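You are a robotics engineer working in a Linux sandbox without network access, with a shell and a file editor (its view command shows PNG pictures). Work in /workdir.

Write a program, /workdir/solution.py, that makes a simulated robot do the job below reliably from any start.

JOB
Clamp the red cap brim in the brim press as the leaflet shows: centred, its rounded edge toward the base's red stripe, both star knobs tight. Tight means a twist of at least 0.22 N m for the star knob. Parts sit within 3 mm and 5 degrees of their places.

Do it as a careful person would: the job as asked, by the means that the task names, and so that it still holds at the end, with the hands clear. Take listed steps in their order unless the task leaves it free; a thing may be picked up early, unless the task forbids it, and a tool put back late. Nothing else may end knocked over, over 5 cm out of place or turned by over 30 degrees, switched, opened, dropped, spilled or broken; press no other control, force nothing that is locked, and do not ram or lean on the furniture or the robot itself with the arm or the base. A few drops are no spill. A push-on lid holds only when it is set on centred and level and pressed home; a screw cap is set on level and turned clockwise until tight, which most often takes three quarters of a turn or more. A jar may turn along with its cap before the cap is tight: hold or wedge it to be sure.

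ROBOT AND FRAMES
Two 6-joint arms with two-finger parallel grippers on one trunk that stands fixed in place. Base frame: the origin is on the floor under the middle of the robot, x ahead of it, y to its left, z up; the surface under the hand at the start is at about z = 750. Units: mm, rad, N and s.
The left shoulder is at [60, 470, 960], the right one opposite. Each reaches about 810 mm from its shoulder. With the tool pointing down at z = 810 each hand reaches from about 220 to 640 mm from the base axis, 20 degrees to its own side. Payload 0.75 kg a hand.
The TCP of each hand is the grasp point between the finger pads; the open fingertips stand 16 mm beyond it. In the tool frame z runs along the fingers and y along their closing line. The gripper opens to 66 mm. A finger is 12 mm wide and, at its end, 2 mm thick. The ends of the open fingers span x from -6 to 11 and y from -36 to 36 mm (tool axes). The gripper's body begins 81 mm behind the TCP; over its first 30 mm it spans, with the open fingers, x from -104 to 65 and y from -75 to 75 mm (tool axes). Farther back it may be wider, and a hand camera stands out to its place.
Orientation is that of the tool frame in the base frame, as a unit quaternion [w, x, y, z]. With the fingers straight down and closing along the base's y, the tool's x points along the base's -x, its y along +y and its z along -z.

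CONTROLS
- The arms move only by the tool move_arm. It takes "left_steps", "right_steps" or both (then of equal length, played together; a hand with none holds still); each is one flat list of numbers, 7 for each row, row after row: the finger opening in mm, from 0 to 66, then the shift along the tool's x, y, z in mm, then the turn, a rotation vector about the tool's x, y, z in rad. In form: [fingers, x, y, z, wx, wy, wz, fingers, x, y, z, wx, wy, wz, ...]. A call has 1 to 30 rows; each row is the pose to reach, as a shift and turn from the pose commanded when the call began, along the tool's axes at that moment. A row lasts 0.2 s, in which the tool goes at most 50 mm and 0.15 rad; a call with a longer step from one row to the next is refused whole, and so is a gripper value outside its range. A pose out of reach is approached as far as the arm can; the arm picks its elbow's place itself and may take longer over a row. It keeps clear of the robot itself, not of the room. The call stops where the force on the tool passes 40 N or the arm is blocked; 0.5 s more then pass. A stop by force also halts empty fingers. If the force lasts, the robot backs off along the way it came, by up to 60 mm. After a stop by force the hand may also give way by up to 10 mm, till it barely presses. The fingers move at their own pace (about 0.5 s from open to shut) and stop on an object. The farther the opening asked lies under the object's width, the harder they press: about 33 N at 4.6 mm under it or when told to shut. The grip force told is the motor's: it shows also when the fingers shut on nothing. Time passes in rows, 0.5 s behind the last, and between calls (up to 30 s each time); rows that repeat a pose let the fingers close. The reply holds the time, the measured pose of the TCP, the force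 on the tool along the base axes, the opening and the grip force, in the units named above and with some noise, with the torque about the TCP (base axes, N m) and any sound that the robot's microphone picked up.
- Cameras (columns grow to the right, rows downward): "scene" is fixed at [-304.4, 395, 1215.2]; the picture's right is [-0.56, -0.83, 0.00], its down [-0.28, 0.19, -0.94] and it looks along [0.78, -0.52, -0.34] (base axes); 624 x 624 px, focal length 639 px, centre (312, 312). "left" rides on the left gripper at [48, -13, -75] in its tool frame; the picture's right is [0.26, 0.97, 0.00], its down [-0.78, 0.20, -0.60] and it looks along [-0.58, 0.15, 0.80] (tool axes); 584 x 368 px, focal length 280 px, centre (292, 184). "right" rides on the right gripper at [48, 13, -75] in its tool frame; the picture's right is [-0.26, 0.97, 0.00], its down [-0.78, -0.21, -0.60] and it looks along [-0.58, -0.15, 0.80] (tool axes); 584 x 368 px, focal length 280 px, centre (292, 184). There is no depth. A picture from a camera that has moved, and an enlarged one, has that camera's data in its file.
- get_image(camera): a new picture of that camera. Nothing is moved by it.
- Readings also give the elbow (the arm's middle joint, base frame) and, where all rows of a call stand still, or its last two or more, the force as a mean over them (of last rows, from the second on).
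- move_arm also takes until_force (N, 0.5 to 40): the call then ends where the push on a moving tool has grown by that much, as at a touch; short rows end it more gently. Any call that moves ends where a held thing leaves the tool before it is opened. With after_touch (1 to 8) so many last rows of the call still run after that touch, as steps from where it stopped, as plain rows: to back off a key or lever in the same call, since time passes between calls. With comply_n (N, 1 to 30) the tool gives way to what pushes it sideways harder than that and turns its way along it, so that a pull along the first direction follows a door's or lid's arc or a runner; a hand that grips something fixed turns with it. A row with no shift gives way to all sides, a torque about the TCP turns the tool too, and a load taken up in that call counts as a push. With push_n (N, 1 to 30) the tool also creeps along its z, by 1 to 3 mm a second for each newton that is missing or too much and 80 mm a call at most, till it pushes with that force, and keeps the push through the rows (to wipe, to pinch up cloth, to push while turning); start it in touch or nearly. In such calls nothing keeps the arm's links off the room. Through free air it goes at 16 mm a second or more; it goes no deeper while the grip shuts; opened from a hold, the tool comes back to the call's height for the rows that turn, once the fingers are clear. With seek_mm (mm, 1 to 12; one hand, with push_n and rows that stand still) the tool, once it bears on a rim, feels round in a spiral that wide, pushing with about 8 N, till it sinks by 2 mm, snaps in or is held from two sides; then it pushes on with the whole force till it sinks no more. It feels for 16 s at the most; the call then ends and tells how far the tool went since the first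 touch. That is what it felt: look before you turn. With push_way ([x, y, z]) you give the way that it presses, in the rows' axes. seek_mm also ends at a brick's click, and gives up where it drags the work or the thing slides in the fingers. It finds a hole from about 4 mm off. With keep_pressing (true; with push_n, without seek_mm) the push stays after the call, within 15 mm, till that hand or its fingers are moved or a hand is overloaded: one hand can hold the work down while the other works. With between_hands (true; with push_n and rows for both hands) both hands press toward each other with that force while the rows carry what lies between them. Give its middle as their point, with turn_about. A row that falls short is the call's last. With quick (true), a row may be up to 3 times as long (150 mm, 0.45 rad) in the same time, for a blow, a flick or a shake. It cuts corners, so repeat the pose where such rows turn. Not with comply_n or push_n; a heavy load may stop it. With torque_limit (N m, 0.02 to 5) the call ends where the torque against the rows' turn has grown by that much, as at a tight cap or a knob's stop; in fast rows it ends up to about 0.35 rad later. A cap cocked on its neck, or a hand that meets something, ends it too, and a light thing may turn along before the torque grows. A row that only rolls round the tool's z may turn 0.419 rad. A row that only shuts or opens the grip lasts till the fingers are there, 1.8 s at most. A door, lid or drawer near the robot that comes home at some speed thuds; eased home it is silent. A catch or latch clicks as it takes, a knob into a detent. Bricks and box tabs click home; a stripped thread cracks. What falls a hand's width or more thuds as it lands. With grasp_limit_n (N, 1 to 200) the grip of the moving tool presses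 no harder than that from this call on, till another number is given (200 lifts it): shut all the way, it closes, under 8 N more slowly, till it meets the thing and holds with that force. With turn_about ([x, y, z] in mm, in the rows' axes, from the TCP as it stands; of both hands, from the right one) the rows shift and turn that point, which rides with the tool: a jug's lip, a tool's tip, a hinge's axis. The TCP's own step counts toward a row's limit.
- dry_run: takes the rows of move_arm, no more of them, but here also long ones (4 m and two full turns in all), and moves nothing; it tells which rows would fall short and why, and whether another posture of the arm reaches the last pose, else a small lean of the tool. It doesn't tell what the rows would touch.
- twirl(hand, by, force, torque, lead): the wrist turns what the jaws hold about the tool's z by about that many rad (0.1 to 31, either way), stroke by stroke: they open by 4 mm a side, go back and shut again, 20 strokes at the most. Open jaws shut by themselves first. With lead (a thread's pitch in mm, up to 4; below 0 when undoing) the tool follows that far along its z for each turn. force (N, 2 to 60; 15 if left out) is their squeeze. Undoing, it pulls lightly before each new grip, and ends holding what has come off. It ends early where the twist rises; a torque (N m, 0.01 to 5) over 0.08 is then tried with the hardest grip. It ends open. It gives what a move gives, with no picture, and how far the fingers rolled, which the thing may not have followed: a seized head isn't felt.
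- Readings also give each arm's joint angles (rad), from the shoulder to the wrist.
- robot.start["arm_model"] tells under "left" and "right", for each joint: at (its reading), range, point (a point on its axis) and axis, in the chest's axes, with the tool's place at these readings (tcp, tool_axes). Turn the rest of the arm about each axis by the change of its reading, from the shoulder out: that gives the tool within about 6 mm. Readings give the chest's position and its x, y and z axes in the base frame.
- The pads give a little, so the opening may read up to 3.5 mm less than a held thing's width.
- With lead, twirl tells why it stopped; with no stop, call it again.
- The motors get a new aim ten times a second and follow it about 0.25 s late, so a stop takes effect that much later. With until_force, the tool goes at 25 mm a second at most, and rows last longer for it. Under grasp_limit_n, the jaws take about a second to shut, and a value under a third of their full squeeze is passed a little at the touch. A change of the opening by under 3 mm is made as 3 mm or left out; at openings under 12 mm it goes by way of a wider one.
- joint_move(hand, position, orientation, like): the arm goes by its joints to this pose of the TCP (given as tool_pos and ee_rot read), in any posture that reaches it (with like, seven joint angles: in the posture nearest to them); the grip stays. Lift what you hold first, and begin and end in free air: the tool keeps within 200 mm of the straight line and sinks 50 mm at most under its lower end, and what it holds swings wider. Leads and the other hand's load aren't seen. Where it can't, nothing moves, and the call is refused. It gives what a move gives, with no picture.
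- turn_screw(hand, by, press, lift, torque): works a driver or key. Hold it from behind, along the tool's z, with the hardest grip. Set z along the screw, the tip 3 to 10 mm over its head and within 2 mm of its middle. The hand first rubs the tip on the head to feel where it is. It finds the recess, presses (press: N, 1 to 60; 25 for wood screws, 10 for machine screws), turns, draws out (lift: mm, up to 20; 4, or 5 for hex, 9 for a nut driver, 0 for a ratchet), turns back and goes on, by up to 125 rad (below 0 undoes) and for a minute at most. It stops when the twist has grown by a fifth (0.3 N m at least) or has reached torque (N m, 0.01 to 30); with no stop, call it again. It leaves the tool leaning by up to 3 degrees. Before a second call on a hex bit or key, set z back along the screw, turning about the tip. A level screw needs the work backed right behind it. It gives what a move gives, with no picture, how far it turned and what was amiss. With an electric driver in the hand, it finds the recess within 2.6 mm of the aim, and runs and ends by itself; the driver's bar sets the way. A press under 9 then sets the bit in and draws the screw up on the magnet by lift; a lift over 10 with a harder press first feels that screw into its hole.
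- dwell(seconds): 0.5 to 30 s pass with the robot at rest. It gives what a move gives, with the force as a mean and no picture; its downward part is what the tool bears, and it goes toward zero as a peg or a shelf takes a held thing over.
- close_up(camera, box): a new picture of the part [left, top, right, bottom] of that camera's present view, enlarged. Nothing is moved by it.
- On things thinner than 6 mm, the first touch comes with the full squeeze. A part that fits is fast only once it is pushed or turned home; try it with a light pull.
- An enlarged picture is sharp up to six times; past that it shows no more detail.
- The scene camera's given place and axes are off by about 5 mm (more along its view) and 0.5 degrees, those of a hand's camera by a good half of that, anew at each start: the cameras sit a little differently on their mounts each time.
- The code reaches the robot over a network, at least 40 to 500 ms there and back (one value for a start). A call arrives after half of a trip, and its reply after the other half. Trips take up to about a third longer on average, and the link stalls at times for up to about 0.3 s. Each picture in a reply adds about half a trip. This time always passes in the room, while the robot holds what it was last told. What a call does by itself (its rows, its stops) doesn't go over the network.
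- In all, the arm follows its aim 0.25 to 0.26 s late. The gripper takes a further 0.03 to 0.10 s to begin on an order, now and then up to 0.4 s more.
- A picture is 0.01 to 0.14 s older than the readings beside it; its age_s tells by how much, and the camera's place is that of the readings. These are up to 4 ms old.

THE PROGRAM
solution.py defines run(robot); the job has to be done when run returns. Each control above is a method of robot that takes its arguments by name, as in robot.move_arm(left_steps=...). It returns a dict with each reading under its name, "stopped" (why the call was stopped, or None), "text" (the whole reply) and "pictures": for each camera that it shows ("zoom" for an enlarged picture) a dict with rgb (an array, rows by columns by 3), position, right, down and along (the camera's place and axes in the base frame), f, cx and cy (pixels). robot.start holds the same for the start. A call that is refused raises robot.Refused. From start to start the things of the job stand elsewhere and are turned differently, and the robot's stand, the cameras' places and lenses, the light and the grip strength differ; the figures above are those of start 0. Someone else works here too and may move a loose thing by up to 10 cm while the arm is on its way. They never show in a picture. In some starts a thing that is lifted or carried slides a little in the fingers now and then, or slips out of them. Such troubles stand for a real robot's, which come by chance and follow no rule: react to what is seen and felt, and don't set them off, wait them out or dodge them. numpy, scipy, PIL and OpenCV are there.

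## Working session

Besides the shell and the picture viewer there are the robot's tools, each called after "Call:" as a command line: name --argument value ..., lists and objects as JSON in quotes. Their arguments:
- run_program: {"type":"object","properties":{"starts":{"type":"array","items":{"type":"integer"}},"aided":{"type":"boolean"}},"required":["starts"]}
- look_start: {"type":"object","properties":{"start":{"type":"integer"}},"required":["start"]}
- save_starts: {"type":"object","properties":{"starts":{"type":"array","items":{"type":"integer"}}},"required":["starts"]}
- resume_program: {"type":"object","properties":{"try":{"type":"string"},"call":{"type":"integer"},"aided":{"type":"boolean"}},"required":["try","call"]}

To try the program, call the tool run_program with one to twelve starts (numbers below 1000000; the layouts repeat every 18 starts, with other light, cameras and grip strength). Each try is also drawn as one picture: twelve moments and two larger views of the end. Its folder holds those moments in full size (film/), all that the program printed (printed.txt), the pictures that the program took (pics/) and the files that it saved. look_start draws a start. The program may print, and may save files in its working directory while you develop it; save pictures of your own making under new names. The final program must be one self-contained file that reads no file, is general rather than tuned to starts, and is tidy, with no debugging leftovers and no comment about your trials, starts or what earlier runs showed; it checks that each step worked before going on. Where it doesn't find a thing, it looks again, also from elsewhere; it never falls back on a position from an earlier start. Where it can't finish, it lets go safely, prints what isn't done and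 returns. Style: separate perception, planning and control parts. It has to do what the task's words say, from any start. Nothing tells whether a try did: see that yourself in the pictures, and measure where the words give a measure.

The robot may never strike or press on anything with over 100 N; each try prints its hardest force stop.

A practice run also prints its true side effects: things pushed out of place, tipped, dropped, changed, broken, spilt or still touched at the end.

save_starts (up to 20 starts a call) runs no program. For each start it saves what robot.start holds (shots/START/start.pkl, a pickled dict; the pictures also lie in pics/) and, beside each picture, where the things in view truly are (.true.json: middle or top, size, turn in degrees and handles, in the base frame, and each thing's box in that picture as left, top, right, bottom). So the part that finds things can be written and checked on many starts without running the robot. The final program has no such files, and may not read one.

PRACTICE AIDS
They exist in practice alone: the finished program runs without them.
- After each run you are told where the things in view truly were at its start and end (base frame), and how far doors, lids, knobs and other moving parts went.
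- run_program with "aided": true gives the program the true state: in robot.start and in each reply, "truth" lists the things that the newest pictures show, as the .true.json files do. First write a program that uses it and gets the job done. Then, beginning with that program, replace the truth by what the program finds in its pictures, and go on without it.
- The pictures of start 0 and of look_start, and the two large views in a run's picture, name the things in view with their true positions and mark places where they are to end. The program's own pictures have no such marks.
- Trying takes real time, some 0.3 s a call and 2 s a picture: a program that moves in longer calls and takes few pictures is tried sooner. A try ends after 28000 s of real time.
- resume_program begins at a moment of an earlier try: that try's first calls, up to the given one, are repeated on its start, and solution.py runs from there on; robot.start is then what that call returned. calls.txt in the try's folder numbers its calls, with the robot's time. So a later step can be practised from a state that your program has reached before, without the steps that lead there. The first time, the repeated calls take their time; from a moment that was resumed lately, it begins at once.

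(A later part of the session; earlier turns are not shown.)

```bash
cd /workdir && cat src/00_head.py src/10_geometry.py src/20_shapes.py
```

```text
"""Clamp the cap brim in the brim press.

The order is the leaflet's: lower mould, brim, two sleeves, upper mould, two washers, two knobs.

  Geometry    rigid motions, the arms' kinematics and the shapes of the things
  Perception  finds the things in the hand cameras' pictures and calibrates the arms on them
  Planning    chooses grasps, regrasps, camera poses, paths and a place for the base
  Control     moves the arms, closes the loop on the readings, grips and screws
  Job         the steps, each one checked before the next

Units are mm, rad and N. A pose is a 4 x 4 matrix. A twist is a shift and a rotation vector.
"""
import itertools
from dataclasses import dataclass, field
from functools import cached_property

import cv2
import numpy as np
from scipy import ndimage
from scipy.spatial.transform import Rotation

HANDS = ("left", "right")
TABLE = 750.0
X, Y, Z = np.eye(3)


class Trouble(Exception):
    """A step did not work out; the message says what was seen or felt."""


# ======================================================================================
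# Geometry: rigid motions
# ======================================================================================

def rot(vector):
    """Rotation matrices of rotation vectors."""
    return Rotation.from_rotvec(np.array(vector, float)).as_matrix()


def rotvec(matrix):
    """Rotation vectors of rotation matrices."""
    return Rotation.from_matrix(np.array(matrix)).as_rotvec()


def axis_turn(axis, angle):
    """Poses turned by these angles about coordinate axis 0, 1 or 2."""
    angle = np.asarray(angle, float)
    i, j = (axis + 1) % 3, (axis + 2) % 3
    out = np.zeros(angle.shape + (4, 4))
    out[..., axis, axis] = out[..., 3, 3] = 1
    out[..., i, i] = out[..., j, j] = np.cos(angle)
    out[..., j, i] = np.sin(angle)
    out[..., i, j] = -out[..., j, i]
    return out


def turn_x(angle):
    return axis_turn(0, angle)


def turn_y(angle):
    return axis_turn(1, angle)


def turn_z(angle):
    return axis_turn(2, angle)


def pose(rotation, position):
    rotation, position = np.asarray(rotation, float), np.asarray(position, float)
    out = np.zeros(np.broadcast_shapes(rotation.shape[:-2], position.shape[:-1]) + (4, 4))
    out[..., :3, :3], out[..., :3, 3], out[..., 3, 3] = rotation, position, 1
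    return out


def shift(x=0.0, y=0.0, z=0.0):
    return pose(np.eye(3), np.stack(np.broadcast_arrays(x, y, z), -1))


def inv(T):
    back = np.swapaxes(T[..., :3, :3], -1, -2)
    return pose(back, -(back @ T[..., :3, 3:])[..., 0])


def carry(T, points):
    """The points (n x 3) as moved by one pose or by each of many."""
    return points @ np.swapaxes(T[..., :3, :3], -1, -2) + T[..., None, :3, 3]


def nudge(twist):
    twist = np.asarray(twist, float)
    return pose(rot(twist[..., 3:]), twist[..., :3])


def offset(A, B):
    """The twist, in A's axes, that takes pose A to pose B."""
    step = inv(A) @ B
    return np.concatenate([step[..., :3, 3], rotvec(step[..., :3, :3])], -1)


def adjoint(T):
    """Maps a twist in T's own axes to one in its parent's."""
    out = np.kron(np.eye(2), T[:3, :3])
    out[:3, 3:] = np.cross(T[:3, 3], T[:3, :3].T).T
    return out


def square_up(matrix):
    """The rotation nearest to a matrix of rounded numbers."""
    u, _, vt = np.linalg.svd(np.asarray(matrix, float))
    return u @ vt


def norm(vectors):
    return np.linalg.norm(vectors, axis=-1)


def unit(vectors):
    vectors = np.asarray(vectors, float)
    return vectors / np.maximum(norm(vectors), 1e-9)[..., None]


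def wrap(angle):
    return (angle + np.pi) % (2 * np.pi) - np.pi


def heading(vector):
    return np.arctan2(vector[..., 1], vector[..., 0])


def tool_down(yaw, lean=0.0):
    """The tool pointing down, its camera facing the heading `yaw`, its fingers leant that way."""
    return turn_z(yaw) @ turn_y(np.pi - np.asarray(lean))


# ======================================================================================
# Geometry: the arms as their motors read them
# ======================================================================================

class Kinematics:
    """Waist, shoulder, elbow and a spherical wrist; all angles are zero with the arm upright."""

    JOINTS = [0, 1, 3, 4, 5, 6]

    def __init__(self, start, hand):
        model = start["arm_model"][hand]
        points = np.array(model["point"])[self.JOINTS] + np.round(start["chest position"])
        tcp = model["tcp"] + np.round(start["chest position"])
        self.hand = hand
        self.shoulder = points[1]
        self.lengths = norm(np.diff([points[1], points[2], points[4], tcp], axis=0))
        side = np.sign(model["axis"][0][2])
        self.sign = np.array([side, 1, 1, side, 1, side])
        self.start_tool = pose(square_up(np.transpose(model["tool_axes"])), tcp)
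        self.zero = self.solve(self.start_tool) - self.sign * np.array(model["at"])[self.JOINTS]
        self.zero[[0, 3, 4, 5]] = 0
        ends = np.array(model["range"])[self.JOINTS].T * self.sign + self.zero
        self.low, self.high = ends.min(0), ends.max(0)

    def links(self, q):
        """The frames after each joint, and last the tool."""
        q = np.moveaxis(np.asarray(q, float), -1, 0)
        upper, fore, hand = self.lengths
        steps = [shift(*self.shoulder) @ turn_z(q[0]), turn_y(q[1]), shift(z=upper) @ turn_y(q[2]),
                 shift(z=fore) @ turn_z(q[3]), turn_y(q[4]), turn_z(q[5]), shift(z=hand)]
        return list(itertools.accumulate(steps, np.matmul))

    def tool(self, q):
        return self.links(q)[-1]

    def screws(self, q):
        """The joints' twists about the base frame's origin, one a column."""
        links = self.links(q)
        axes = np.array([link[:3, k] for link, k in zip(links, (2, 1, 1, 2, 1, 2))])
        return np.hstack([np.cross([link[:3, 3] for link in links[:6]], axes), axes]).T

    def solve(self, T):
        """Joint angles for tool poses, elbow up and wrist bent down; NaN beyond the reach."""
        upper, fore, hand = self.lengths
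        wrist = T[..., :3, 3] - hand * T[..., :3, 2] - self.shoulder
        waist, span = heading(wrist), norm(wrist)
        with np.errstate(invalid="ignore"):
            elbow = np.arccos((span ** 2 - upper ** 2 - fore ** 2) / (2 * upper * fore))
        shoulder = (np.arctan2(norm(wrist[..., :2]), wrist[..., 2])
                    - np.arctan2(fore * np.sin(elbow), upper + fore * np.cos(elbow)))
        rest = turn_y(-shoulder - elbow) @ turn_z(-waist) @ T
        return np.stack([waist, shoulder, elbow, np.arctan2(rest[..., 1, 2], rest[..., 0, 2]),
                         np.arccos(np.clip(rest[..., 2, 2], -1, 1)),
                         np.arctan2(rest[..., 2, 1], -rest[..., 2, 0])], -1)

    def loads(self, q):
        """The arm's weight about each joint, as a share of the most that joint bears."""
        links = self.links(q)
        at = [link[..., :3, 3] for link in links]
        masses = [(1, 0.8, (at[1] + at[2]) / 2), (2, 0.9, (at[2] + at[4]) / 2),
                  (5, 1.0, at[6] - 120 * links[6][..., :3, 2])]
        out = np.zeros(np.shape(q))
        for joint, axis, most in ((1, 1, 1000), (2, 1, 500), (3, 2, 100), (4, 1, 100)):
            moment = sum(mass * np.cross(place - at[joint], -Z)
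                         for link, mass, place in masses if link >= joint)
            out[..., joint] = (moment * links[joint][..., :3, axis]).sum(-1) / most
        return out

    def read(self, reply):
        """Joint angles from a reply, sharpened by the finer reading of the tool's position."""
        q = self.sign * np.array(reply[self.hand + "_joint angles"])[self.JOINTS] + self.zero
        position = self.tool(q)[:3, 3]
        screws = self.screws(q)
        slope = screws[:3] + np.cross(screws[3:].T, position).T
        miss = reply[self.hand + "_tool_pos"] - position
        return q + slope.T @ np.linalg.solve(slope @ slope.T + 200 ** 2 * np.eye(3), miss)

    def as_read(self, q):
        """Joint angles in the robot's own convention."""
        return np.insert((q - self.zero) * self.sign, 2, 0.0)


# ======================================================================================
# Geometry: the shapes of the things (origin under the middle, long side along x)
# ======================================================================================

class Mesh:
    """A solid made of lofts. A loft is a stack of outlines; a hollow one closes on itself."""

    def __init__(self, *lofts, hollow=()):
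        vertices, faces = [], []
        for outlines, looped in [(a, False) for a in lofts] + [(a, True) for a in hollow]:
            outlines = np.asarray(outlines, float)
            index = np.arange(outlines[..., 0].size).reshape(outlines.shape[:2])
            a, d = (index, np.roll(index, -1, 0)) if looped else (index[:-1], index[1:])
            b, c = np.roll(a, -1, 1), np.roll(d, -1, 1)
            corners = [(a, b, c), (a, c, d)]
            if not looped:
                first, last = index[0], index[-1]
                corners += [(first[0], first[2:], first[1:-1]), (last[0], last[1:-1], last[2:])]
            triangles = np.vstack([np.stack(np.broadcast_arrays(*three), -1).reshape(-1, 3)
                                   for three in corners])
            points = outlines.reshape(-1, 3)
            if np.linalg.det(points[triangles] - points.mean(0)).sum() < 0:
                triangles = triangles[:, ::-1]
            faces.append(triangles + sum(map(len, vertices)))
            vertices.append(points)
        self.vertices, self.faces = np.vstack(vertices), np.vstack(faces)
        self.middle = (self.vertices.min(0) + self.vertices.max(0)) / 2
        self.radius = norm(self.vertices - self.middle).max()
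        a, b, c = np.moveaxis(self.vertices[self.faces], 1, 0)
        self.areas, self.normals = norm(np.cross(b - a, c - a)) / 2, unit(np.cross(b - a, c - a))
        sides = np.sort(self.faces[:, [0, 1, 1, 2, 2, 0]].reshape(-1, 2), 1)
        order = np.lexsort(sides.T)
        pairs = (order // 3).reshape(-1, 2)
        bend = (self.normals[pairs[:, 0]] * self.normals[pairs[:, 1]]).sum(1)
        bent = bend < 0.99999
        self.edges, self.edge_faces = sides[order[::2]][bent], pairs[bent]
        self.creased = bend[bent] < 0.8

    def scatter(self, count):
        """Points spread evenly over the surface, and the normals there."""
        steps = np.arange(count) + 0.5
        face = np.searchsorted(np.cumsum(self.areas), steps / count * self.areas.sum())
        u, v = np.sqrt(steps * 0.7548777 % 1)[:, None], (steps * 0.5698403 % 1)[:, None]
        a, b, c = np.moveaxis(self.vertices[self.faces[face]], 1, 0)
        return a + u * (b - a) + u * v * (c - b), self.normals[face]


def stack(*levels):
    """A loft of rectangles, each given as (z, x from, x to, y from, y to)."""
    return [[(a, c, z), (b, c, z), (b, d, z), (a, d, z)] for z, a, b, c, d in levels]


def block(half_x, half_y, bottom, top, x=0.0, y=0.0):
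    return stack(*[(z, x - half_x, x + half_x, y - half_y, y + half_y) for z in (bottom, top)])


def ribbon(x, half_y, bottom, top):
    """A loft along x of upright rectangles."""
    x, y, bottom, top = np.broadcast_arrays(x, half_y, bottom, top)
    return np.stack([np.c_[x, -y, bottom], np.c_[x, y, bottom], np.c_[x, y, top], np.c_[x, -y, top]], 1)


def lathe(profile, sides=32, x=0.0, y=0.0):
    """A turned loft from (radius, z) pairs; a third number is the height of six lobes."""
    angle = np.arange(sides) * 2 * np.pi / sides
    rings = [(radius + sum(lobes) * np.cos(6 * angle), z) for radius, z, *lobes in profile]
    return [np.c_[x + r * np.cos(angle), y + r * np.sin(angle), np.full(sides, z)] for r, z in rings]


def tube(outer, inner, height, outer_chamfer, inner_chamfer):
    a, b = outer_chamfer, inner_chamfer
    return lathe([(outer - a, 0), (outer, a), (outer, height - a), (outer - a, height),
                  (inner + b, height), (inner, height - b), (inner, b), (inner + b, 0)])


PLATE_TOP, STUD_X, STUD_TOP = 14.0, 112.0, 93.0
BAR_BOTTOM, BAR_TOP = 29.0, 43.0
SLEEVE_LENGTH, WASHER_THICKNESS, KNOB_HEIGHT = 54.0, 3.0, 26.0
BOARD_TOP = 8.0


def base_mesh():
    lofts = [block(135, 42, 0, PLATE_TOP), block(130, 4.5, PLATE_TOP, PLATE_TOP + 0.1, y=-36)]
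    for side in (-1, 1):
        lofts += [lathe([(3.8, PLATE_TOP), (3.9, STUD_TOP - 1), (2.9, STUD_TOP)], 20, x=side * STUD_X),
                  block(50, 1.9, PLATE_TOP, PLATE_TOP + 4.5, y=side * 26.8),
                  block(1.9, 16, PLATE_TOP, PLATE_TOP + 4.5, x=side * 83.5)]
    return Mesh(*lofts)


def lower_mould_mesh():
    x = 95 * np.sin(np.linspace(-1, 1, 25) * np.arcsin(79.6 / 95))
    return Mesh(ribbon(x, 23, 0, np.sqrt(95 ** 2 - x ** 2) - 45))


def upper_mould_mesh():
    x = np.linspace(-69.7, 69.7, 19)
    arch = np.r_[0, np.sqrt(98 ** 2 - x ** 2) - 68.9, 0]
    holes = [lathe([(4.7, BAR_TOP - 0.05), (4.7, BAR_TOP + 0.02)], 20, x=side * STUD_X) for side in (-1, 1)]
    return Mesh(block(130, 20, BAR_BOTTOM, BAR_TOP),
                ribbon(np.r_[-77.2, x, 77.2], 20.05, arch, BAR_BOTTOM + 0.5), *holes)


def brim_mesh():
    """A curved shell; the rounded edge is toward -y and the section at x = 0 is centred."""
    t = np.sin(np.linspace(-1, 1, 41) * np.pi / 2)
    angle = t * np.arcsin(76.2 / 97.7)
    front = 38.7 - 67.8 * np.maximum(1 - np.abs(t) ** 2.52, 0) ** (1 / 2.17)
    back = 29.2 + 9.8 * t ** 2

    def edge(y, radius):
        return np.c_[radius * np.sin(angle), y, radius * np.cos(angle) - 59.9]

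    return Mesh(np.stack([edge(front, 95.3), edge(back, 95.3), edge(back, 97.7), edge(front, 97.7)], 1))


def knob_mesh():
    star = lathe([(9.9, 9.5), (17.35, 12.8, 1.5), (17.35, 22.8, 1.5), (16.2, 24, 1.4), (3, KNOB_HEIGHT)], 48)
    return Mesh(star, hollow=[lathe([(9.4, 0), (9.9, 0.5), (9.9, 9.5), (4.3, 9.5), (4.3, 1), (5.3, 0)], 24)])


def finger_mesh(side, levels, margin=0.0):
    """One finger in the tool's axes with the gripper shut."""
    return Mesh(stack(*[(z + margin * (z > 0), a - margin, b + margin, side * (c - margin), side * (d + margin))
                        for z, a, b, c, d in levels]))


FINGER_TIP = [(16, -1.8, 8.2, -0.1, 1.5), (-36, -20, 18.4, 4.9, 25)]
FINGER_ROOT = [(-36.1, -21, 19, 5, 27), (-42, -27, 23.5, 5.5, 27), (-52, -32, 26, 6.5, 27), (-82, -32, 26, 9, 27)]
```

```bash
cd /workdir && cat src/25_kinds.py src/28_colour.py src/30_vision.py
```

```text
@dataclass(eq=False)
class Kind:
    """What is known of a kind of thing before it is seen."""
    name: str
    mesh: Mesh
    coats: tuple                         # (materials, the points of the surface that show them)
    rests: tuple = ((0.0, 2 * np.pi),)   # (roll about x, the turn after which it looks the same)
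    lifts: tuple = (0.0,)                # heights above a board at which holders offer it
    round: bool = False                  # turns freely about its own z
    trusted: float = -np.inf             # the mesh is exact only above this z
    leans: bool = False                  # may lie aslant over the edge of a board

    @cached_property
    def colours(self):
        return tuple(name for colours, _ in self.coats for name in colours)

    @cached_property
    def surface(self):
        return self.mesh.scatter(400)

    def middle_at(self, T):
        return carry(T, self.mesh.middle[None])[..., 0, :]

    def resting(self, roll, yaw, x, y, floor):
        """The pose with the middle over (x, y) and the lowest point at the height `floor`."""
        rolled = turn_x(roll) @ shift(*-self.mesh.middle)
        return shift(x, y, floor - carry(rolled, self.mesh.vertices)[:, 2].min()) @ turn_z(yaw) @ rolled


def all_over(*colours):
    return ((colours, lambda points: np.ones(len(points), bool)),)


WHOLE, HALF, QUARTER = 2 * np.pi, np.pi, np.pi / 2
BASE = Kind("press base", base_mesh(),
            ((("steel", "black"), lambda p: (p[:, 1] > -30) & (p[:, 2] < PLATE_TOP + 0.05)),
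             (("stripe",), lambda p: (np.abs(p[:, 1] + 36) < 3) & (p[:, 2] > PLATE_TOP + 0.05))))
BRIM_BOARD = Kind("brim board", Mesh(block(130, 85, 0, BOARD_TOP)), all_over("board", "mould", "brim"), ((0, HALF),))
CLAMP_BOARD = Kind("clamp board", Mesh(block(145, 85, 0, BOARD_TOP)), all_over("board", "mould"), ((0, HALF),))
LOWER = Kind("lower mould", lower_mould_mesh(), all_over("mould"), ((0, HALF), (QUARTER, WHOLE)), leans=True)
UPPER = Kind("upper mould", upper_mould_mesh(), all_over("mould"),
             ((0, HALF), (QUARTER, WHOLE), (HALF, HALF)), leans=True)
BRIM = Kind("brim", brim_mesh(), all_over("brim"), ((0, WHOLE), (HALF, WHOLE)), lifts=(0, 11), leans=True)
SLEEVE = Kind("sleeve", Mesh(hollow=[tube(10, 4.4, SLEEVE_LENGTH, 0.5, 1)]), all_over("white", "zinc"),
              ((0, 0), (QUARTER, HALF)), round=True)
WASHER = Kind("washer", Mesh(hollow=[tube(12, 4.35, WASHER_THICKNESS, 0.5, 0.5)]), all_over("zinc", "white"),
              ((0, 0),), lifts=(0, 10), round=True)
KNOB = Kind("star knob", knob_mesh(),
            ((("black", "steel"), lambda p: p[:, 2] > 9.6), (("brass",), lambda p: p[:, 2] < 9.4)),
            ((0, WHOLE / 6), (1.0, WHOLE), (QUARTER, WHOLE), (HALF, WHOLE / 6)))
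FINGERS = {side: Kind("finger", finger_mesh(side, FINGER_TIP), all_over("black"), trusted=-28) for side in (1, -1)}
FINGER_HULLS = {side: finger_mesh(side, FINGER_TIP + FINGER_ROOT, 0.7) for side in (1, -1)}
GRIPPER_BODY = Mesh(stack((-81, -104, 65, -75, 75), (-200, -60, 40, -75, 75)))


# ======================================================================================
# Perception: colours
# ======================================================================================

# For each material, the mean of (log brightness, log red/green, log green/blue) relative
# to the table top, and the lower triangle of the root of their covariance.
COLOURS = {
    "table": ((-0.05, 0.00, 0.00), (0.220, 0.003, 0.019, 0.002, 0.008, 0.018)),
    "board": ((-0.31, 0.18, 0.41), (0.260, -0.008, 0.026, -0.028, 0.028, 0.036)),
    "mould": ((-0.48, 0.32, 0.48), (0.260, -0.029, 0.030, -0.054, 0.040, 0.042)),
    "stripe": ((-0.72, 0.80, 0.11), (0.180, -0.100, 0.120, -0.011, 0.011, 0.028)),
    "brim": ((-0.83, 0.90, -0.10), (0.230, -0.050, 0.070, 0.000, -0.011, 0.028)),
    "steel": ((-0.71, -0.09, 0.02), (0.200, 0.011, 0.022, 0.008, 0.004, 0.020)),
    "black": ((-1.25, -0.03, 0.05), (0.280, -0.004, 0.034, -0.003, 0.016, 0.038)),
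    "white": ((0.05, 0.00, 0.13), (0.300, -0.032, 0.038, -0.040, 0.045, 0.024)),
    "zinc": ((-0.20, -0.03, 0.09), (0.220, 0.001, 0.019, -0.004, 0.007, 0.019)),
    "brass": ((-0.75, 0.22, 0.75), (0.350, -0.010, 0.060, -0.030, 0.040, 0.130)),
}
HUES = np.array([[1 / 3, 1 / 3, 1 / 3], [1, -1, 0], [0, 1, -1]], np.float32)


def hues(rgb):
    return np.log(cv2.GaussianBlur(rgb.astype(np.float32), (0, 0), 0.8) + 3) @ HUES.T


def materials(rgb, table):
    """The probability of each material at each pixel, given the hues of the table top."""
    features = (hues(rgb) - np.float32(table)).reshape(-1, 3).T
    odds = {}
    for name, (mean, triangle) in COLOURS.items():
        root = np.zeros((3, 3), np.float32)
        root[np.tril_indices(3)] = triangle
        distance = np.square(np.linalg.inv(root) @ (features - np.float32(mean)[:, None])).sum(0)
        odds[name] = (1 + distance / 8) ** -5.5 / root.diagonal().prod()
    total = sum(odds.values()) + 0.3
    return {name: (value / total).reshape(rgb.shape[:2]).astype(np.float16) for name, value in odds.items()}


def table_hues(samples):
    """The commonest colour among the brighter, less yellow samples of the work area."""
    bright = samples[samples[:, 0] > np.quantile(samples[:, 0], 0.4)]
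    warmth = bright[:, 1] + bright[:, 2]
    mode = np.median(bright[warmth < np.quantile(warmth, 0.4)], axis=0)
    for _ in range(10):
        weights = np.exp(-0.5 * np.square((samples - mode) / (0.3, 0.04, 0.04)).sum(1))
        mode = weights @ samples / weights.sum()
    return mode


# ======================================================================================
# Perception: pictures
# ======================================================================================

OPPONENT = np.array([[1 / 3, 1 / 3, 1 / 3], [1.2, -1.2, 0], [0.6, 0.6, -1.2]], np.float32)


class View:
    """A picture, with the readings of both arms when it was taken."""

    def __init__(self, camera, picture, joints, openings):
        self.camera, self.joints, self.openings = camera, joints, openings
        self.rgb = np.asarray(picture["rgb"])
        self.f = picture["f"]
        self.centre = np.array([picture["cx"], picture["cy"]]) - 0.5
        self.size = np.array(self.rgb.shape[1::-1])
        self.table = np.zeros(3)
        self.mask(())

    def project(self, points):
        return points[..., :2] / np.maximum(points[..., 2:], 1) * self.f + self.centre

    def may_show(self, mesh, T):
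        """Whether a solid at this pose in the camera's axes is in or near the picture."""
        points = carry(T, mesh.vertices)
        pixels = self.project(points[points[:, 2] > 15])
        return len(pixels) > 0 and (pixels.max(0) > 0).all() and (pixels.min(0) < self.size).all()

    def mask(self, solids):
        """Leave out the border and what these (mesh, pose in the camera's axes) cover."""
        free = np.ones(self.rgb.shape[:2], np.uint8)
        for mesh, T in solids:
            corners = carry(T, mesh.vertices)[mesh.faces]
            for triangle in self.project(corners[corners[..., 2].min(1) > 1]):
                cv2.fillConvexPoly(free, np.round(triangle).astype(np.int32), 0)
        self.free = cv2.erode(free, np.ones((5, 5), np.uint8), borderValue=0)
        self.maps = {}

    def index(self, pixels, level=0):
        """Flat indices of the nearest pixels in the picture shrunk by `level` halvings."""
        width, height = self.size >> level
        spot = ((pixels + 0.5) * ((width, height) / self.size)).astype(np.int32)
        return np.clip(spot[..., 1], 0, height - 1) * width + np.clip(spot[..., 0], 0, width - 1)

    def is_free(self, pixels):
        return self.free.ravel()[self.index(pixels)] > 0

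    def shrunk(self, image, level):
        return cv2.resize(image, tuple(self.size >> level), interpolation=cv2.INTER_AREA)

    @cached_property
    def tones(self):
        """Brightness and two colour differences, with about the same grain at all levels."""
        return cv2.GaussianBlur(np.sqrt(self.rgb.astype(np.float32) + 4) @ OPPONENT.T, (0, 0), 0.6)

    @cached_property
    def faint(self):
        """The step in tone that just stands out from the grain."""
        return max(0.15, 2.5 * np.median(norm(self.tones[::4, 2::4] - self.tones[::4, :-2:4])))

    def share(self, colours):
        """How likely each pixel shows one of these materials."""
        if "materials" not in self.maps:
            self.maps["materials"] = materials(self.rgb, self.table)
        return sum(self.maps["materials"][name].astype(np.float32) for name in colours)

    def rim_map(self, colours, level):
        """Per pixel, four numbers that `rim_weights` turns into the evidence for an outline."""
        if (colours, level) not in self.maps:
            gx, gy = slopes(self.shrunk(self.tones, level))
            xx, yy, xy = (gx * gx).sum(2), (gy * gy).sum(2), (gx * gy).sum(2)
            edge = np.dstack([xx - yy, 2 * xy]) / (xx + yy + 0.5 ** 2)[..., None]
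            step = -np.dstack(slopes(self.shrunk(self.share(colours), level)))
            free = self.shrunk(self.free.astype(np.float32), level) > 0.99
            free = cv2.erode(free.astype(np.uint8), np.ones((3, 3), np.uint8), borderValue=0)
            self.maps[colours, level] = (np.dstack([edge, step]) * free[..., None]).reshape(-1, 4)
        return self.maps[colours, level]

    def edges_near(self, pixels, normals, reach):
        """How far along each normal the likeliest edge lies, and how distinct it is (0 to 1)."""
        half = int(np.ceil(2.5 * reach)) + 2
        steps = np.arange(-half, half + 1)
        along = normals[:, ::-1] * (1, -1)
        grid = (pixels[:, None, None] + along[:, None, None] * np.array([-1.5, 0, 1.5])[:, None, None]
                + normals[:, None, None] * steps[:, None]).astype(np.float32)
        tones = cv2.remap(self.tones, grid.reshape(len(pixels), -1, 2), None, cv2.INTER_LINEAR,
                          borderMode=cv2.BORDER_REPLICATE).reshape(len(pixels), 3, -1, 3).mean(1)
        step = norm(tones[:, 2:] - tones[:, :-2])
        before, here, after = step[:, :-2], step[:, 1:-1], step[:, 2:]
        peak = (here >= before) & (here > after) & (here > self.faint)
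        merit = peak * np.minimum(here, 2) * np.exp(-0.5 * (steps[2:-2] / reach) ** 2)
        best = np.arange(len(pixels)), merit.argmax(1)
        bend = np.minimum(before - 2 * here + after, -1e-6)
        distance = (steps[2:-2] + 0.5 * (before - after) / bend)[best]
        return distance * peak[best], peak[best] * np.minimum(here[best] / (3 * self.faint), 1)


def slopes(image):
    return cv2.Sobel(image, cv2.CV_32F, 1, 0) / 4, cv2.Sobel(image, cv2.CV_32F, 0, 1) / 4


def rim_weights(normals):
    """An outline shows as an edge across its normal, and as the end of the thing's colour."""
    x, y = normals.T
    return np.c_[x * x - y * y, 2 * x * y, x, y].astype(np.float32) / 2


def hidden(points, solids):
    """Which points lie behind one of the solids (mesh, pose), all in the camera's axes."""
    out = np.zeros(len(points), bool)
    rays = points / points[:, 2:]
    for mesh, T in solids:
        vertices = carry(T, mesh.vertices)
        near = ~out & (points[:, 2] > vertices[:, 2].min())
        if vertices[:, 2].min() > 5:
            spread = vertices / vertices[:, 2:]
            near &= ((rays >= spread.min(0)) & (rays <= spread.max(0))).all(1)
        if near.any():
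            a, b, c = np.moveaxis(vertices[mesh.faces], 1, 0)
            sides = np.stack([np.cross(b, c), np.cross(c, a), np.cross(a, b)])
            volume = (a * sides[0]).sum(1)
            front = volume < -1e-6
            parts = (sides[:, front] / volume[front, None]) @ rays[near].T
            out[near] = ((parts.min(0) > 1e-9) & (parts.sum(0) * (points[near, 2] - 0.4) > 1)).any(0)
    return out


# ======================================================================================
# Perception: fitting a known shape to pictures
# ======================================================================================

@dataclass
class Sight:
    """A view, the pose of its camera, and the other solids in the camera's axes."""
    view: View
    camera: np.ndarray
    solids: list


class Outline:
    """Points along those edges of a thing at pose T that a camera would see."""

    def __init__(self, kind, T, sight, count):
        mesh, self.view, self.back = kind.mesh, sight.view, inv(sight.camera)
        seen = self.back @ T
        facing = ((inv(seen)[:3, 3] - mesh.vertices[mesh.faces[:, 0]]) * mesh.normals).sum(1) > 0
        first, second = facing[mesh.edge_faces].T
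        chosen = np.flatnonzero((first != second) | (mesh.creased & first & second))
        start, end = np.moveaxis(mesh.vertices[mesh.edges[chosen]], 1, 0)
        lengths = np.cumsum(norm(end - start))
        distance = max(norm(carry(seen, mesh.middle))[0] - mesh.radius / 2, 40)
        gap = max(2.5 * distance / self.view.f, lengths[-1] / count)
        marks = np.arange(gap / 2, lengths[-1], gap)
        on = np.searchsorted(lengths, marks)
        self.tangents = unit(end - start)[on]
        self.points = end[on] - self.tangents * (lengths[on] - marks)[:, None]
        self.rim = (first != second)[chosen][on]
        outward = mesh.normals[mesh.edge_faces[chosen][on]].sum(1)
        across = np.cross(self.points - inv(seen)[:3, 3], self.tangents)
        self.tangents *= np.where((across * outward).sum(1) < 0, -1, 1)[:, None]
        self.keep((carry(seen, self.points)[:, 2] > 15) & (self.points[:, 2] > kind.trusted))
        self.keep(~hidden(carry(seen, self.points), [(mesh, seen)] + sight.solids))
        self.place(T)

    def keep(self, which):
        self.points, self.tangents, self.rim = self.points[which], self.tangents[which], self.rim[which]

    def place(self, T):
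        """Pixels, outward normals, and the slope of each point's move along its normal by twist."""
        seen = self.back @ T
        points = carry(seen, self.points)
        across = np.cross(points, self.tangents @ seen[:3, :3].T)
        across /= np.maximum(norm(across[:, :2]), 1e-9)[:, None]
        self.pixels, self.normals = self.view.project(points), across[:, :2]
        self.scale = self.view.f / np.maximum(points[:, 2], 1)
        slope = across * self.scale[:, None] @ seen[:3, :3]
        self.slopes = np.c_[slope, np.cross(self.points, slope)]

    def evidence(self, colours, poses, level):
        """For each of many poses, the summed evidence for the rim."""
        pixels = self.view.project(carry((self.back @ poses).astype(np.float32),
                                         self.points[self.rim].astype(np.float32)))
        found = self.view.rim_map(colours, level)[self.view.index(pixels, level)]
        return found.reshape(len(poses), -1) @ rim_weights(self.normals[self.rim]).ravel()


@dataclass
class Fit:
    """A fitted pose. A twist x from it costs x'Hx / 2 - g'x, with H information and g pull."""
    pose: np.ndarray
    information: np.ndarray = field(default_factory=lambda: np.zeros((6, 6)))
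    pull: np.ndarray = field(default_factory=lambda: np.zeros(6))
    points: int = 0        # points of the rim in view
    match: float = 0.0     # the share of them that lie on an edge

    @property
    def good(self):
        return self.points >= 20 and self.match >= 0.55


def search(kind, sights, T, spread):
    """The pose whose rim best agrees with the pictures, among those the covariance allows."""
    outlines = [Outline(kind, T, sight, 260) for sight in sights]
    outlines = [outline for outline in outlines if outline.rim.sum() > 5]
    if not outlines:
        return T
    slopes = np.vstack([outline.slopes[outline.rim] for outline in outlines])
    root = np.linalg.cholesky(spread)
    motion = (slopes @ root).T @ (slopes @ root) / len(slopes)
    blur = np.sqrt(np.trace(motion))
    if blur < 1.0:
        return T
    extent = max(np.ptp(outline.pixels, axis=0).min() for outline in outlines)
    top = int(np.clip(np.log2(min(blur / 2, extent / 7) + 1e-9), 0, 3))
    draw = np.random.default_rng(0).standard_normal
    trials = np.vstack([np.zeros(6), draw((int(np.clip(100 * (blur / 2 ** top) ** 2, 200, 3000)), 6))])
    for level in np.repeat(np.arange(top, -1, -1), 2):
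        poses = T @ nudge(trials @ root.T)
        merit = sum(outline.evidence(kind.colours, poses, level) for outline in outlines)
        best = trials[np.argsort(0.5 * (trials ** 2).sum(1) - 150 * merit / len(slopes))[:20]]
        jitter = np.linalg.cholesky(np.linalg.inv(4 * np.eye(6) + motion / (0.45 * 2 ** level) ** 2))
        trials = np.vstack([best, np.repeat(best, 15, 0) + draw((300, 6)) @ jitter.T])
    return T @ nudge(root @ best[0])


def fit(kind, sights, guess, spread):
    """Fit a thing's edges to the pictures, from a guess with this covariance of twist."""
    T = search(kind, sights, guess, spread)
    stiffness = np.linalg.inv(spread)
    for reach in (2.0, 1.5, 1.2, 1.0, 1.0):
        if reach in (2.0, 1.2):
            outlines = [Outline(kind, T, sight, 700) for sight in sights]
            for outline in outlines:
                outline.keep(outline.view.is_free(outline.pixels))
        result, matched = Fit(T), 0
        for outline in (outline for outline in outlines if len(outline.points)):
            outline.place(T)
            slack = max(1.0, 0.25 * np.median(outline.scale))
            miss, clear = outline.view.edges_near(outline.pixels, outline.normals, reach * slack)
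            weight = clear * np.where(outline.rim, 1, 0.5) / (1 + (miss / (0.6 * reach * slack)) ** 2) ** 2
            weight /= (0.4 * slack) ** 2 * max(1, weight.sum() / 25)
            result.information += outline.slopes.T @ (outline.slopes * weight[:, None])
            result.pull += outline.slopes.T @ (weight * miss)
            result.points += outline.rim.sum()
            matched += (outline.rim & (clear > 0) & (np.abs(miss) < 0.9 * slack)).sum()
        result.match = matched / max(result.points, 1)
        if kind.round:
            result.information[5] = result.information[:, 5] = result.pull[5] = 0
        T = T @ nudge(np.linalg.solve(result.information + stiffness,
                                      result.pull - stiffness @ offset(guess, T)))
    return result


def colour_match(kind, sights, T):
    """How well the visible surface of a thing at pose T shows the colours it should."""
    points, normals = kind.surface
    agreed, counted = np.zeros((2, len(kind.coats)))
    for sight in sights:
        seen = inv(sight.camera) @ T
        spots = carry(seen, points)
        pixels = sight.view.project(spots)
        facing = -(unit(spots) * (normals @ seen[:3, :3].T)).sum(1)
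        weights = np.where(facing > 0.2, facing, 0) * sight.view.is_free(pixels)
        weights[weights > 0] *= ~hidden(spots[weights > 0], [(kind.mesh, seen)] + sight.solids)
        for i, (colours, where) in enumerate(kind.coats):
            share = sight.view.share(colours).ravel()[sight.view.index(pixels)]
            agreed[i] += (weights * share)[where(points)].sum()
            counted[i] += weights[where(points)].sum()
    return (agreed / np.maximum(counted, 1e-9)) @ np.sqrt(counted) / max(np.sqrt(counted).sum(), 1e-9)


# ======================================================================================
# Perception: searching the table for a kind of thing by its colours
# ======================================================================================

class Grid:
    """Square cells over a part of the table; maps on it are indexed [x, y]."""

    def __init__(self, low, high, cell):
        self.low, self.cell = np.array(low, float), cell
        self.shape = tuple(((high - self.low) // cell).astype(int) + 1)

    def index(self, points):
        cells = np.nan_to_num(np.round((points[..., :2] - self.low) / self.cell)).astype(int)
        return np.clip(cells[..., 0], 0, self.shape[0] - 1), np.clip(cells[..., 1], 0, self.shape[1] - 1)

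    def point(self, i, j):
        return self.low + self.cell * np.stack([i, j], -1)

    def sample(self, sight, image, height):
        """A picture's values at the cells raised to this height; zero behind the camera."""
        view = sight.view
        lens = np.array([[view.f, 0, view.centre[0]], [0, view.f, view.centre[1]], [0, 0, 1]])
        cells = np.array([[0, self.cell, self.low[0]], [self.cell, 0, self.low[1]], [0, 0, height], [0, 0, 1]])
        mapping = lens @ inv(sight.camera)[:3] @ cells
        i, j = np.ogrid[:self.shape[0], :self.shape[1]]
        ahead = mapping[2, 0] * j + mapping[2, 1] * i + mapping[2, 2] > 20
        return ahead * cv2.warpPerspective(image, mapping, self.shape[::-1],
                                           flags=cv2.INTER_LINEAR | cv2.WARP_INVERSE_MAP)


class ColourVolume:
    """For layers of cells above the table, how much of a colour all pictures show there."""
    LAYER = 7.0

    def __init__(self, sights, grid):
        self.sights, self.grid, self.layers, self.shares = sights, grid, {}, {}

    def layer(self, colours, number):
        if (colours, number) not in self.layers:
            if colours not in self.shares:
                self.shares[colours] = [s.view.free * (s.view.share(colours) if colours else np.float32(1))
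                                        for s in self.sights]
            total = sum(self.grid.sample(sight, share, TABLE + number * self.LAYER)
                        for sight, share in zip(self.sights, self.shares[colours]))
            self.layers[colours, number] = total / (self.layer((), number) + 0.3) if colours else total
        return self.layers[colours, number]

    def mean(self, colours, points):
        """For each cell, the mean share at these points taken relative to it."""
        total = np.zeros(self.grid.shape, np.float32)
        for x, y, z in points:
            i, j = int(round(x / self.grid.cell)), int(round(y / self.grid.cell))
            values = self.layer(colours, int(round((z - TABLE) / self.LAYER)))
            target = total[max(-i, 0):max(len(total) - i, 0), max(-j, 0):max(total.shape[1] - j, 0)]
            target += values[max(i, 0):, max(j, 0):][:target.shape[0], :target.shape[1]]
        return total / len(points)

    def proposals(self, kind, count):
        """Likely (score, roll, yaw, x, y) of a kind: its colours inside, and not around it."""
        points, normals = kind.surface
        out = []
        for roll, period in kind.rests:
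            T = kind.resting(roll, 0, 0, 0, TABLE + (BOARD_TOP + kind.lifts[-1]) / 2)
            upward = (normals @ T[:3, :3].T)[:, 2] > -0.5
            patches = [(colours, carry(T, points[where(points) & upward])) for colours, where in kind.coats]
            patches = [(colours, spots[::len(spots) // 24 + 1]) for colours, spots in patches if len(spots)]
            corners = carry(T, kind.mesh.vertices)
            rays = turn_z(np.arange(16) * WHOLE / 16 + 0.2)[:, :3, 0]
            reach = ((np.abs(corners[:, :2]).max(0) + 9) / np.abs(rays[:, :2])).min(1)
            around = rays * reach[:, None] + Z * corners[:, 2].mean()
            yaws = np.arange(0, max(period, 0.01), np.clip(7 / kind.mesh.radius, 0.1, WHOLE / 12))
            scores = np.array([np.mean([self.mean(colours, carry(turn, spots)) for colours, spots in patches], 0)
                               - 0.6 * self.mean(kind.colours, carry(turn, around)) for turn in turn_z(yaws)])
            best = scores.max(0)
            peaks = np.argwhere((best == ndimage.maximum_filter(best, 7)) & (best > 0.08))
            out += [(best[i, j], roll, yaws[scores[:, i, j].argmax()], *self.grid.point(i, j)) for i, j in peaks]
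        return sorted(out, reverse=True)[:count]
```

```bash
cd /workdir && cat src/35_world.py src/40_eyes.py
```

```text
# ======================================================================================
# Perception: one estimate of where the things, the hands and the cameras truly are
# ======================================================================================

@dataclass(eq=False)
class Thing:
    """A thing, with its pose in its parent: the room (None), a hand or another thing."""
    kind: Kind
    parent: object
    local: np.ndarray
    slot: slice = None
    prior: tuple = None


def spread_of(kind, T, across, up, tilt, yaw):
    """The covariance of twist for these deviations, in the parent's axes about the middle."""
    about = adjoint(inv(T) @ shift(*carry(T, kind.mesh.middle)[0]))
    return about @ np.diag(np.square([across, across, up, tilt, tilt, yaw])) @ about.T


class World:
    """An iterated Kalman filter over the things' poses and the errors of arms and cameras.

    An arm's errors are the pose of its stand, joint offsets, flex under its own weight,
    the camera's mount, and a slack that is renewed as the arm moves.
    """

    ARM_ERRORS = {"stand": [4, 4, 4, 0.012, 0.012, 0.001], "joints": [0.035] * 6,
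                  "flex": [1e-6, 0.015, 0.015, 0.006, 0.006, 1e-6], "slack": [0.001] * 6,
                  "mount": [2.5, 2.5, 2.5, 0.006, 0.006, 0.006]}
    SCENE_ERROR = [5, 5, 9, 0.009, 0.009, 0.009]
    SIGHTING_ERROR = np.diag(np.square([0.1] * 3 + [0.0005] * 3))

    def __init__(self, start):
        self.arms = {hand: Kinematics(start, hand) for hand in HANDS}
        errors = {(hand, name): size for hand in HANDS for name, size in self.ARM_ERRORS.items()}
        errors["scene", "mount"] = self.SCENE_ERROR
        self.slots = {key: slice(6 * i, 6 * i + 6) for i, key in enumerate(errors)}
        self.sizes = np.concatenate(list(errors.values()))
        self.cov = np.diag(self.sizes ** 2)
        self.errors = np.zeros(len(self.cov))
        self.mounts = {name: camera_pose(picture) for name, picture in start["pictures"].items()}
        for hand in HANDS:
            self.mounts[hand] = inv(self.arms[hand].start_tool) @ self.mounts[hand]
        self.last_joints = {hand: self.arms[hand].read(start) for hand in HANDS}
        self.things = []

    # ---- poses

    def error(self, *key):
        return self.errors[self.slots[key]]

    def stand(self, hand):
        at = shift(*self.arms[hand].shoulder)
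        return at @ nudge(self.error(hand, "stand")) @ inv(at)

    def bend(self, hand, q):
        """How far the true joint angles lie from those read."""
        return (self.error(hand, "joints") + self.error(hand, "slack")
                + self.error(hand, "flex") * self.arms[hand].loads(q))

    def tool(self, hand, q):
        """The true tool poses for these joint readings."""
        return self.stand(hand) @ self.arms[hand].tool(q + self.bend(hand, q))

    def joints_for(self, hand, T):
        """The joint readings for these true tool poses; NaN beyond the reach."""
        q = self.arms[hand].solve(inv(self.stand(hand)) @ T)
        return q - self.bend(hand, q - self.error(hand, "joints"))

    def mount(self, camera):
        return self.mounts[camera] @ nudge(self.error(camera, "mount"))

    def pose(self, what, joints=None):
        """The pose in the room of a thing or a hand."""
        if what is None:
            return np.eye(4)
        if isinstance(what, Thing):
            return self.pose(what.parent, joints) @ what.local
        return self.tool(what, (joints or self.last_joints)[what])

    def camera(self, view):
        return self.pose(view.camera if view.camera in HANDS else None, view.joints) @ self.mount(view.camera)

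    def motion(self, what, joints):
        """How each entry of the state moves a thing or a hand, as twists in the room."""
        if isinstance(what, Thing):
            out = self.motion(what.parent, joints)
            if what.slot:
                out[:, what.slot] = adjoint(self.pose(what, joints))
            return out
        out = np.zeros((6, len(self.cov)))
        if what in HANDS:
            arm, q = self.arms[what], joints[what]
            screws = adjoint(self.stand(what)) @ arm.screws(q + self.bend(what, q))
            out[:, self.slots[what, "stand"]] = adjoint(shift(*arm.shoulder))
            out[:, self.slots[what, "joints"]] = out[:, self.slots[what, "slack"]] = screws
            out[:, self.slots[what, "flex"]] = screws * arm.loads(q)
        return out

    def relative(self, view, thing):
        """A thing's pose in a camera, and how the state moves it there (in the thing's axes)."""
        T, camera = self.pose(thing, view.joints), self.camera(view)
        motion = self.motion(thing, view.joints) - self.motion(view.camera, view.joints)
        motion[:, self.slots[view.camera, "mount"]] -= adjoint(camera)
        return inv(camera) @ T, adjoint(inv(T)) @ motion

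    # ---- changes

    def add(self, kind, local, spread, parent=None):
        thing = Thing(kind, parent, local, slice(len(self.cov), len(self.cov) + 6))
        self.cov = np.pad(self.cov, (0, 6))
        self.things.append(thing)
        self.put(thing, parent, local, spread)
        return thing

    def put(self, thing, parent, local, spread):
        """Forget what was known of a thing's pose and take this instead."""
        thing.parent, thing.local, thing.prior = parent, local, (local, spread)
        self.cov[thing.slot] = self.cov[:, thing.slot] = 0
        self.cov[thing.slot, thing.slot] = spread

    def loosen(self, thing, spread):
        self.cov[thing.slot, thing.slot] += spread

    def follow(self, joints):
        """Take new joint readings; the farther an arm went, the less of its slack remains."""
        for hand in HANDS:
            kept = np.exp(-norm(joints[hand] - self.last_joints[hand]) / 0.4)
            slot = self.slots[hand, "slack"]
            self.errors[slot] *= kept
            self.cov[slot] *= kept
            self.cov[:, slot] *= kept
            self.cov[slot, slot] += (1 - kept ** 2) * np.diag(np.square(self.ARM_ERRORS["slack"]))
        self.last_joints = dict(joints)

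    def correct(self, step):
        self.errors += step[:len(self.errors)]
        for thing in self.things:
            thing.local = thing.local @ nudge(step[thing.slot])

    def absorb(self, view, thing, found):
        """Update the state with a fit whose pose is in the camera's axes."""
        total = np.zeros(len(self.cov))
        for _ in range(3):
            T, slope = self.relative(view, thing)
            lever = self.cov @ slope.T
            gain = np.linalg.inv(np.eye(6) + found.information @ (slope @ lever + self.SIGHTING_ERROR))
            step = lever @ gain @ (found.pull - found.information @ (offset(found.pose, T) - slope @ total))
            self.correct(step - total)
            total = step
        self.cov -= lever @ gain @ found.information @ lever.T
        self.cov = (self.cov + self.cov.T) / 2

    def slack_in(self, slope):
        """The covariance of a sighting's twist that no lasting error of the arms explains."""
        columns = [slope[:, self.slots[hand, "slack"]] * self.ARM_ERRORS["slack"] for hand in HANDS]
        return sum(part @ part.T for part in columns) + self.SIGHTING_ERROR

    def adjust(self, sightings, tolerances):
        """Solve afresh from the priors and many (view, thing, fit); odd ones lose their weight."""
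        count = len(self.errors)
        for tolerance in tolerances:
            information, pull = np.zeros_like(self.cov), np.zeros(len(self.cov))
            information[:count, :count], pull[:count] = np.diag(self.sizes ** -2), -self.errors / self.sizes ** 2
            for thing in self.things:
                stiffness = information[thing.slot, thing.slot] = np.linalg.inv(thing.prior[1])
                pull[thing.slot] = -stiffness @ offset(thing.prior[0], thing.local)
            for view, thing, found in sightings:
                T, slope = self.relative(view, thing)
                gain = np.linalg.inv(np.eye(6) + found.information @ self.slack_in(slope) * tolerance ** 2)
                for hand in HANDS:
                    slope[:, self.slots[hand, "slack"]] = 0
                miss = offset(found.pose, T)
                gain *= found.match ** 2 / (1 + miss @ gain @ found.information @ miss / 12)
                information += slope.T @ gain @ found.information @ slope
                pull += slope.T @ gain @ (found.pull - found.information @ miss)
            self.cov = np.linalg.inv(information)
            self.correct(self.cov @ pull)


def camera_pose(picture):
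    axes = [picture["right"], picture["down"], picture["along"]]
    return pose(square_up(np.transpose(axes)), picture["position"])


# ======================================================================================
# Perception: looking, tracking and finding
# ======================================================================================

WORK_AREA = ((130, -520), (770, 560))


class Eyes:
    """Takes pictures and keeps the world's estimate in step with them."""

    def __init__(self, link, world):
        self.link, self.world = link, world
        self.tables = {}

    def view_of(self, camera, picture, reply):
        arms = self.world.arms
        joints = {hand: arms[hand].read(reply) for hand in HANDS}
        if camera in HANDS:
            exact = arms[camera].solve(camera_pose(picture) @ inv(self.world.mounts[camera]))
            if np.abs(exact - joints[camera]).max() < 0.02:
                joints[camera] = exact
        view = View(camera, picture, joints, {hand: reply[hand + "_opening"] for hand in HANDS})
        self.prepare(view)
        return view

    def prepare(self, view):
        """Mask the camera's own fingers and set its white balance."""
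        view.table = self.tables.get(view.camera, view.table)
        if view.camera in HANDS:
            back = inv(self.world.mount(view.camera))
            view.mask([(hull, back @ shift(y=side * view.openings[view.camera] / 2))
                       for side, hull in FINGER_HULLS.items()])

    def sight(self, view, without=None):
        """What may hide a thing in this view: the other things and the other grippers."""
        world = self.world
        camera = world.camera(view)
        solids = [(thing.kind.mesh, world.pose(thing, view.joints))
                  for thing in world.things if thing is not without]
        for hand in sorted(set(HANDS) - {view.camera}):
            tool = world.pose(hand, view.joints)
            solids += [(GRIPPER_BODY, tool)] + [(hull, tool @ shift(y=side * view.openings[hand] / 2))
                                                for side, hull in FINGER_HULLS.items()]
        return Sight(view, camera, [(mesh, inv(camera) @ T) for mesh, T in solids])

    # ---- things whose place is about known

    def measure(self, view, thing, doubt=0.0):
        """Fit a thing where it is expected; doubt widens the search by so many times the slack."""
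        world = self.world
        T, slope = world.relative(view, thing)
        if not view.may_show(thing.kind.mesh, T):
            return Fit(T)
        solids = self.sight(view, thing).solids if thing.slot else []
        spread = 1.5 * slope @ world.cov @ slope.T + doubt ** 2 * world.slack_in(slope) + world.SIGHTING_ERROR
        return fit(thing.kind, [Sight(view, np.eye(4), solids)], T, spread)

    def track(self, view, thing):
        found = self.measure(view, thing)
        if found.good:
            self.world.absorb(view, thing, found)
        return found

    def finger_sightings(self, view):
        """The fingertips tell how the camera sits on its hand."""
        view.mask(())
        fingers = [Thing(kind, view.camera, shift(y=side * view.openings[view.camera] / 2))
                   for side, kind in FINGERS.items()]
        return [(view, finger, self.measure(view, finger)) for finger in fingers]

    # ---- things whose place is not known

    def floor_under(self, x, y):
        """The height of the board, the base's plate or the table at a point."""
        for thing in self.world.things:
            if thing.kind in (BRIM_BOARD, CLAMP_BOARD, BASE):
                local = carry(inv(self.world.pose(thing)), np.array([[x, y, TABLE]]))[0]
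                if (np.abs(local[:2]) < thing.kind.mesh.vertices.max(0)[:2]).all():
                    return TABLE + (PLATE_TOP if thing.kind is BASE else BOARD_TOP)
        return TABLE

    def best_sights(self, sights, kind, T, count):
        """The sights that show most of a thing at pose T."""
        def shown(sight):
            points = carry(inv(sight.camera) @ T, kind.surface[0][::10])
            free = sight.view.is_free(sight.view.project(points)) & (points[:, 2] > 20)
            free[free] = ~hidden(points[free], sight.solids)
            return free.mean() ** 2 * sight.view.f / norm(points.mean(0))

        merits = np.array([shown(sight) for sight in sights])
        return [sights[i] for i in np.argsort(-merits)[:count] if merits[i] > 0.1 * merits.max()]

    def candidates(self, kind, views, area, count, without=None):
        """Scored poses of a kind in an area, best first and clear of one another."""
        sights = [self.sight(view, without) for view in views]
        volume = ColourVolume(sights, Grid(*area, 4 if kind.mesh.radius < 50 else 6))
        proposals = volume.proposals(kind, 3 + count * (len(kind.rests) + 1))
        scored = []
        for merit, roll, yaw, x, y in proposals:
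            if merit < 0.4 * proposals[min(count, len(proposals)) - 1][0]:
                break
            for lift in kind.lifts:
                T = kind.resting(roll, yaw, x, y, self.floor_under(x, y) + lift)
                chosen = self.best_sights(sights, kind, T, 4)
                tilt = 0.1 if kind.leans else 0.03
                found = fit(kind, chosen, T, spread_of(kind, T, 4, 3, tilt, 0.08 + 2 / kind.mesh.radius))
                if found.points >= 20:
                    scored.append((found.match * (0.3 + 0.7 * colour_match(kind, chosen, found.pose)), found.pose))
        out = []
        for score, T in sorted(scored, key=lambda entry: -entry[0]):
            if all(norm(kind.middle_at(T) - kind.middle_at(other)) > 19 for _, other in out):
                out.append((score, T))
        return out

    # ---- the first look round

    def balance(self, views):
        """Each camera's white balance, from the colour of the table top."""
        x, y = np.mgrid[250:600:6, -350:400:6].reshape(2, -1)
        points = np.c_[x, y, np.full(len(x), TABLE)]
        for camera in sorted({view.camera for view in views}):
            samples = []
            for view in (view for view in views if view.camera == camera):
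                pixels = view.project(carry(inv(self.world.camera(view)), points))
                samples.append(hues(view.rgb).reshape(-1, 3)[view.index(pixels[view.is_free(pixels)])])
            self.tables[camera] = table_hues(np.vstack(samples))

    def find_boards(self, views):
        """The two largest patches of wood; the brim's board is the one with red over it."""
        volume = ColourVolume([self.sight(view) for view in views], Grid(*WORK_AREA, 8))
        places = [place[2:] for place in volume.proposals(BRIM_BOARD, 20)]
        places = places[:1] + [place for place in places if norm(np.subtract(place, places[0])[1:]) > 220][:1]
        if len(places) < 2:
            raise Trouble("the two boards are not in view")
        red = ndimage.uniform_filter(volume.layer(("brim",), 6), 25)
        places.sort(key=lambda place: -red[volume.grid.index(np.array(place[1:]))])
        for kind, place in zip((BRIM_BOARD, CLAMP_BOARD), places):
            T = kind.resting(0, *place, TABLE)
            self.world.add(kind, T, spread_of(kind, T, 12, 0.2, 0.001, 0.08))

    def calibrate(self, views, fingers, doubt):
        """Fit all known things in all views, then solve for everything together."""
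        sightings = fingers + [(view, thing, self.measure(view, thing, doubt))
                               for view in views for thing in self.world.things]
        self.world.adjust([entry for entry in sightings if entry[2].good], np.geomspace(doubt, 1, 5))
        return sightings
```

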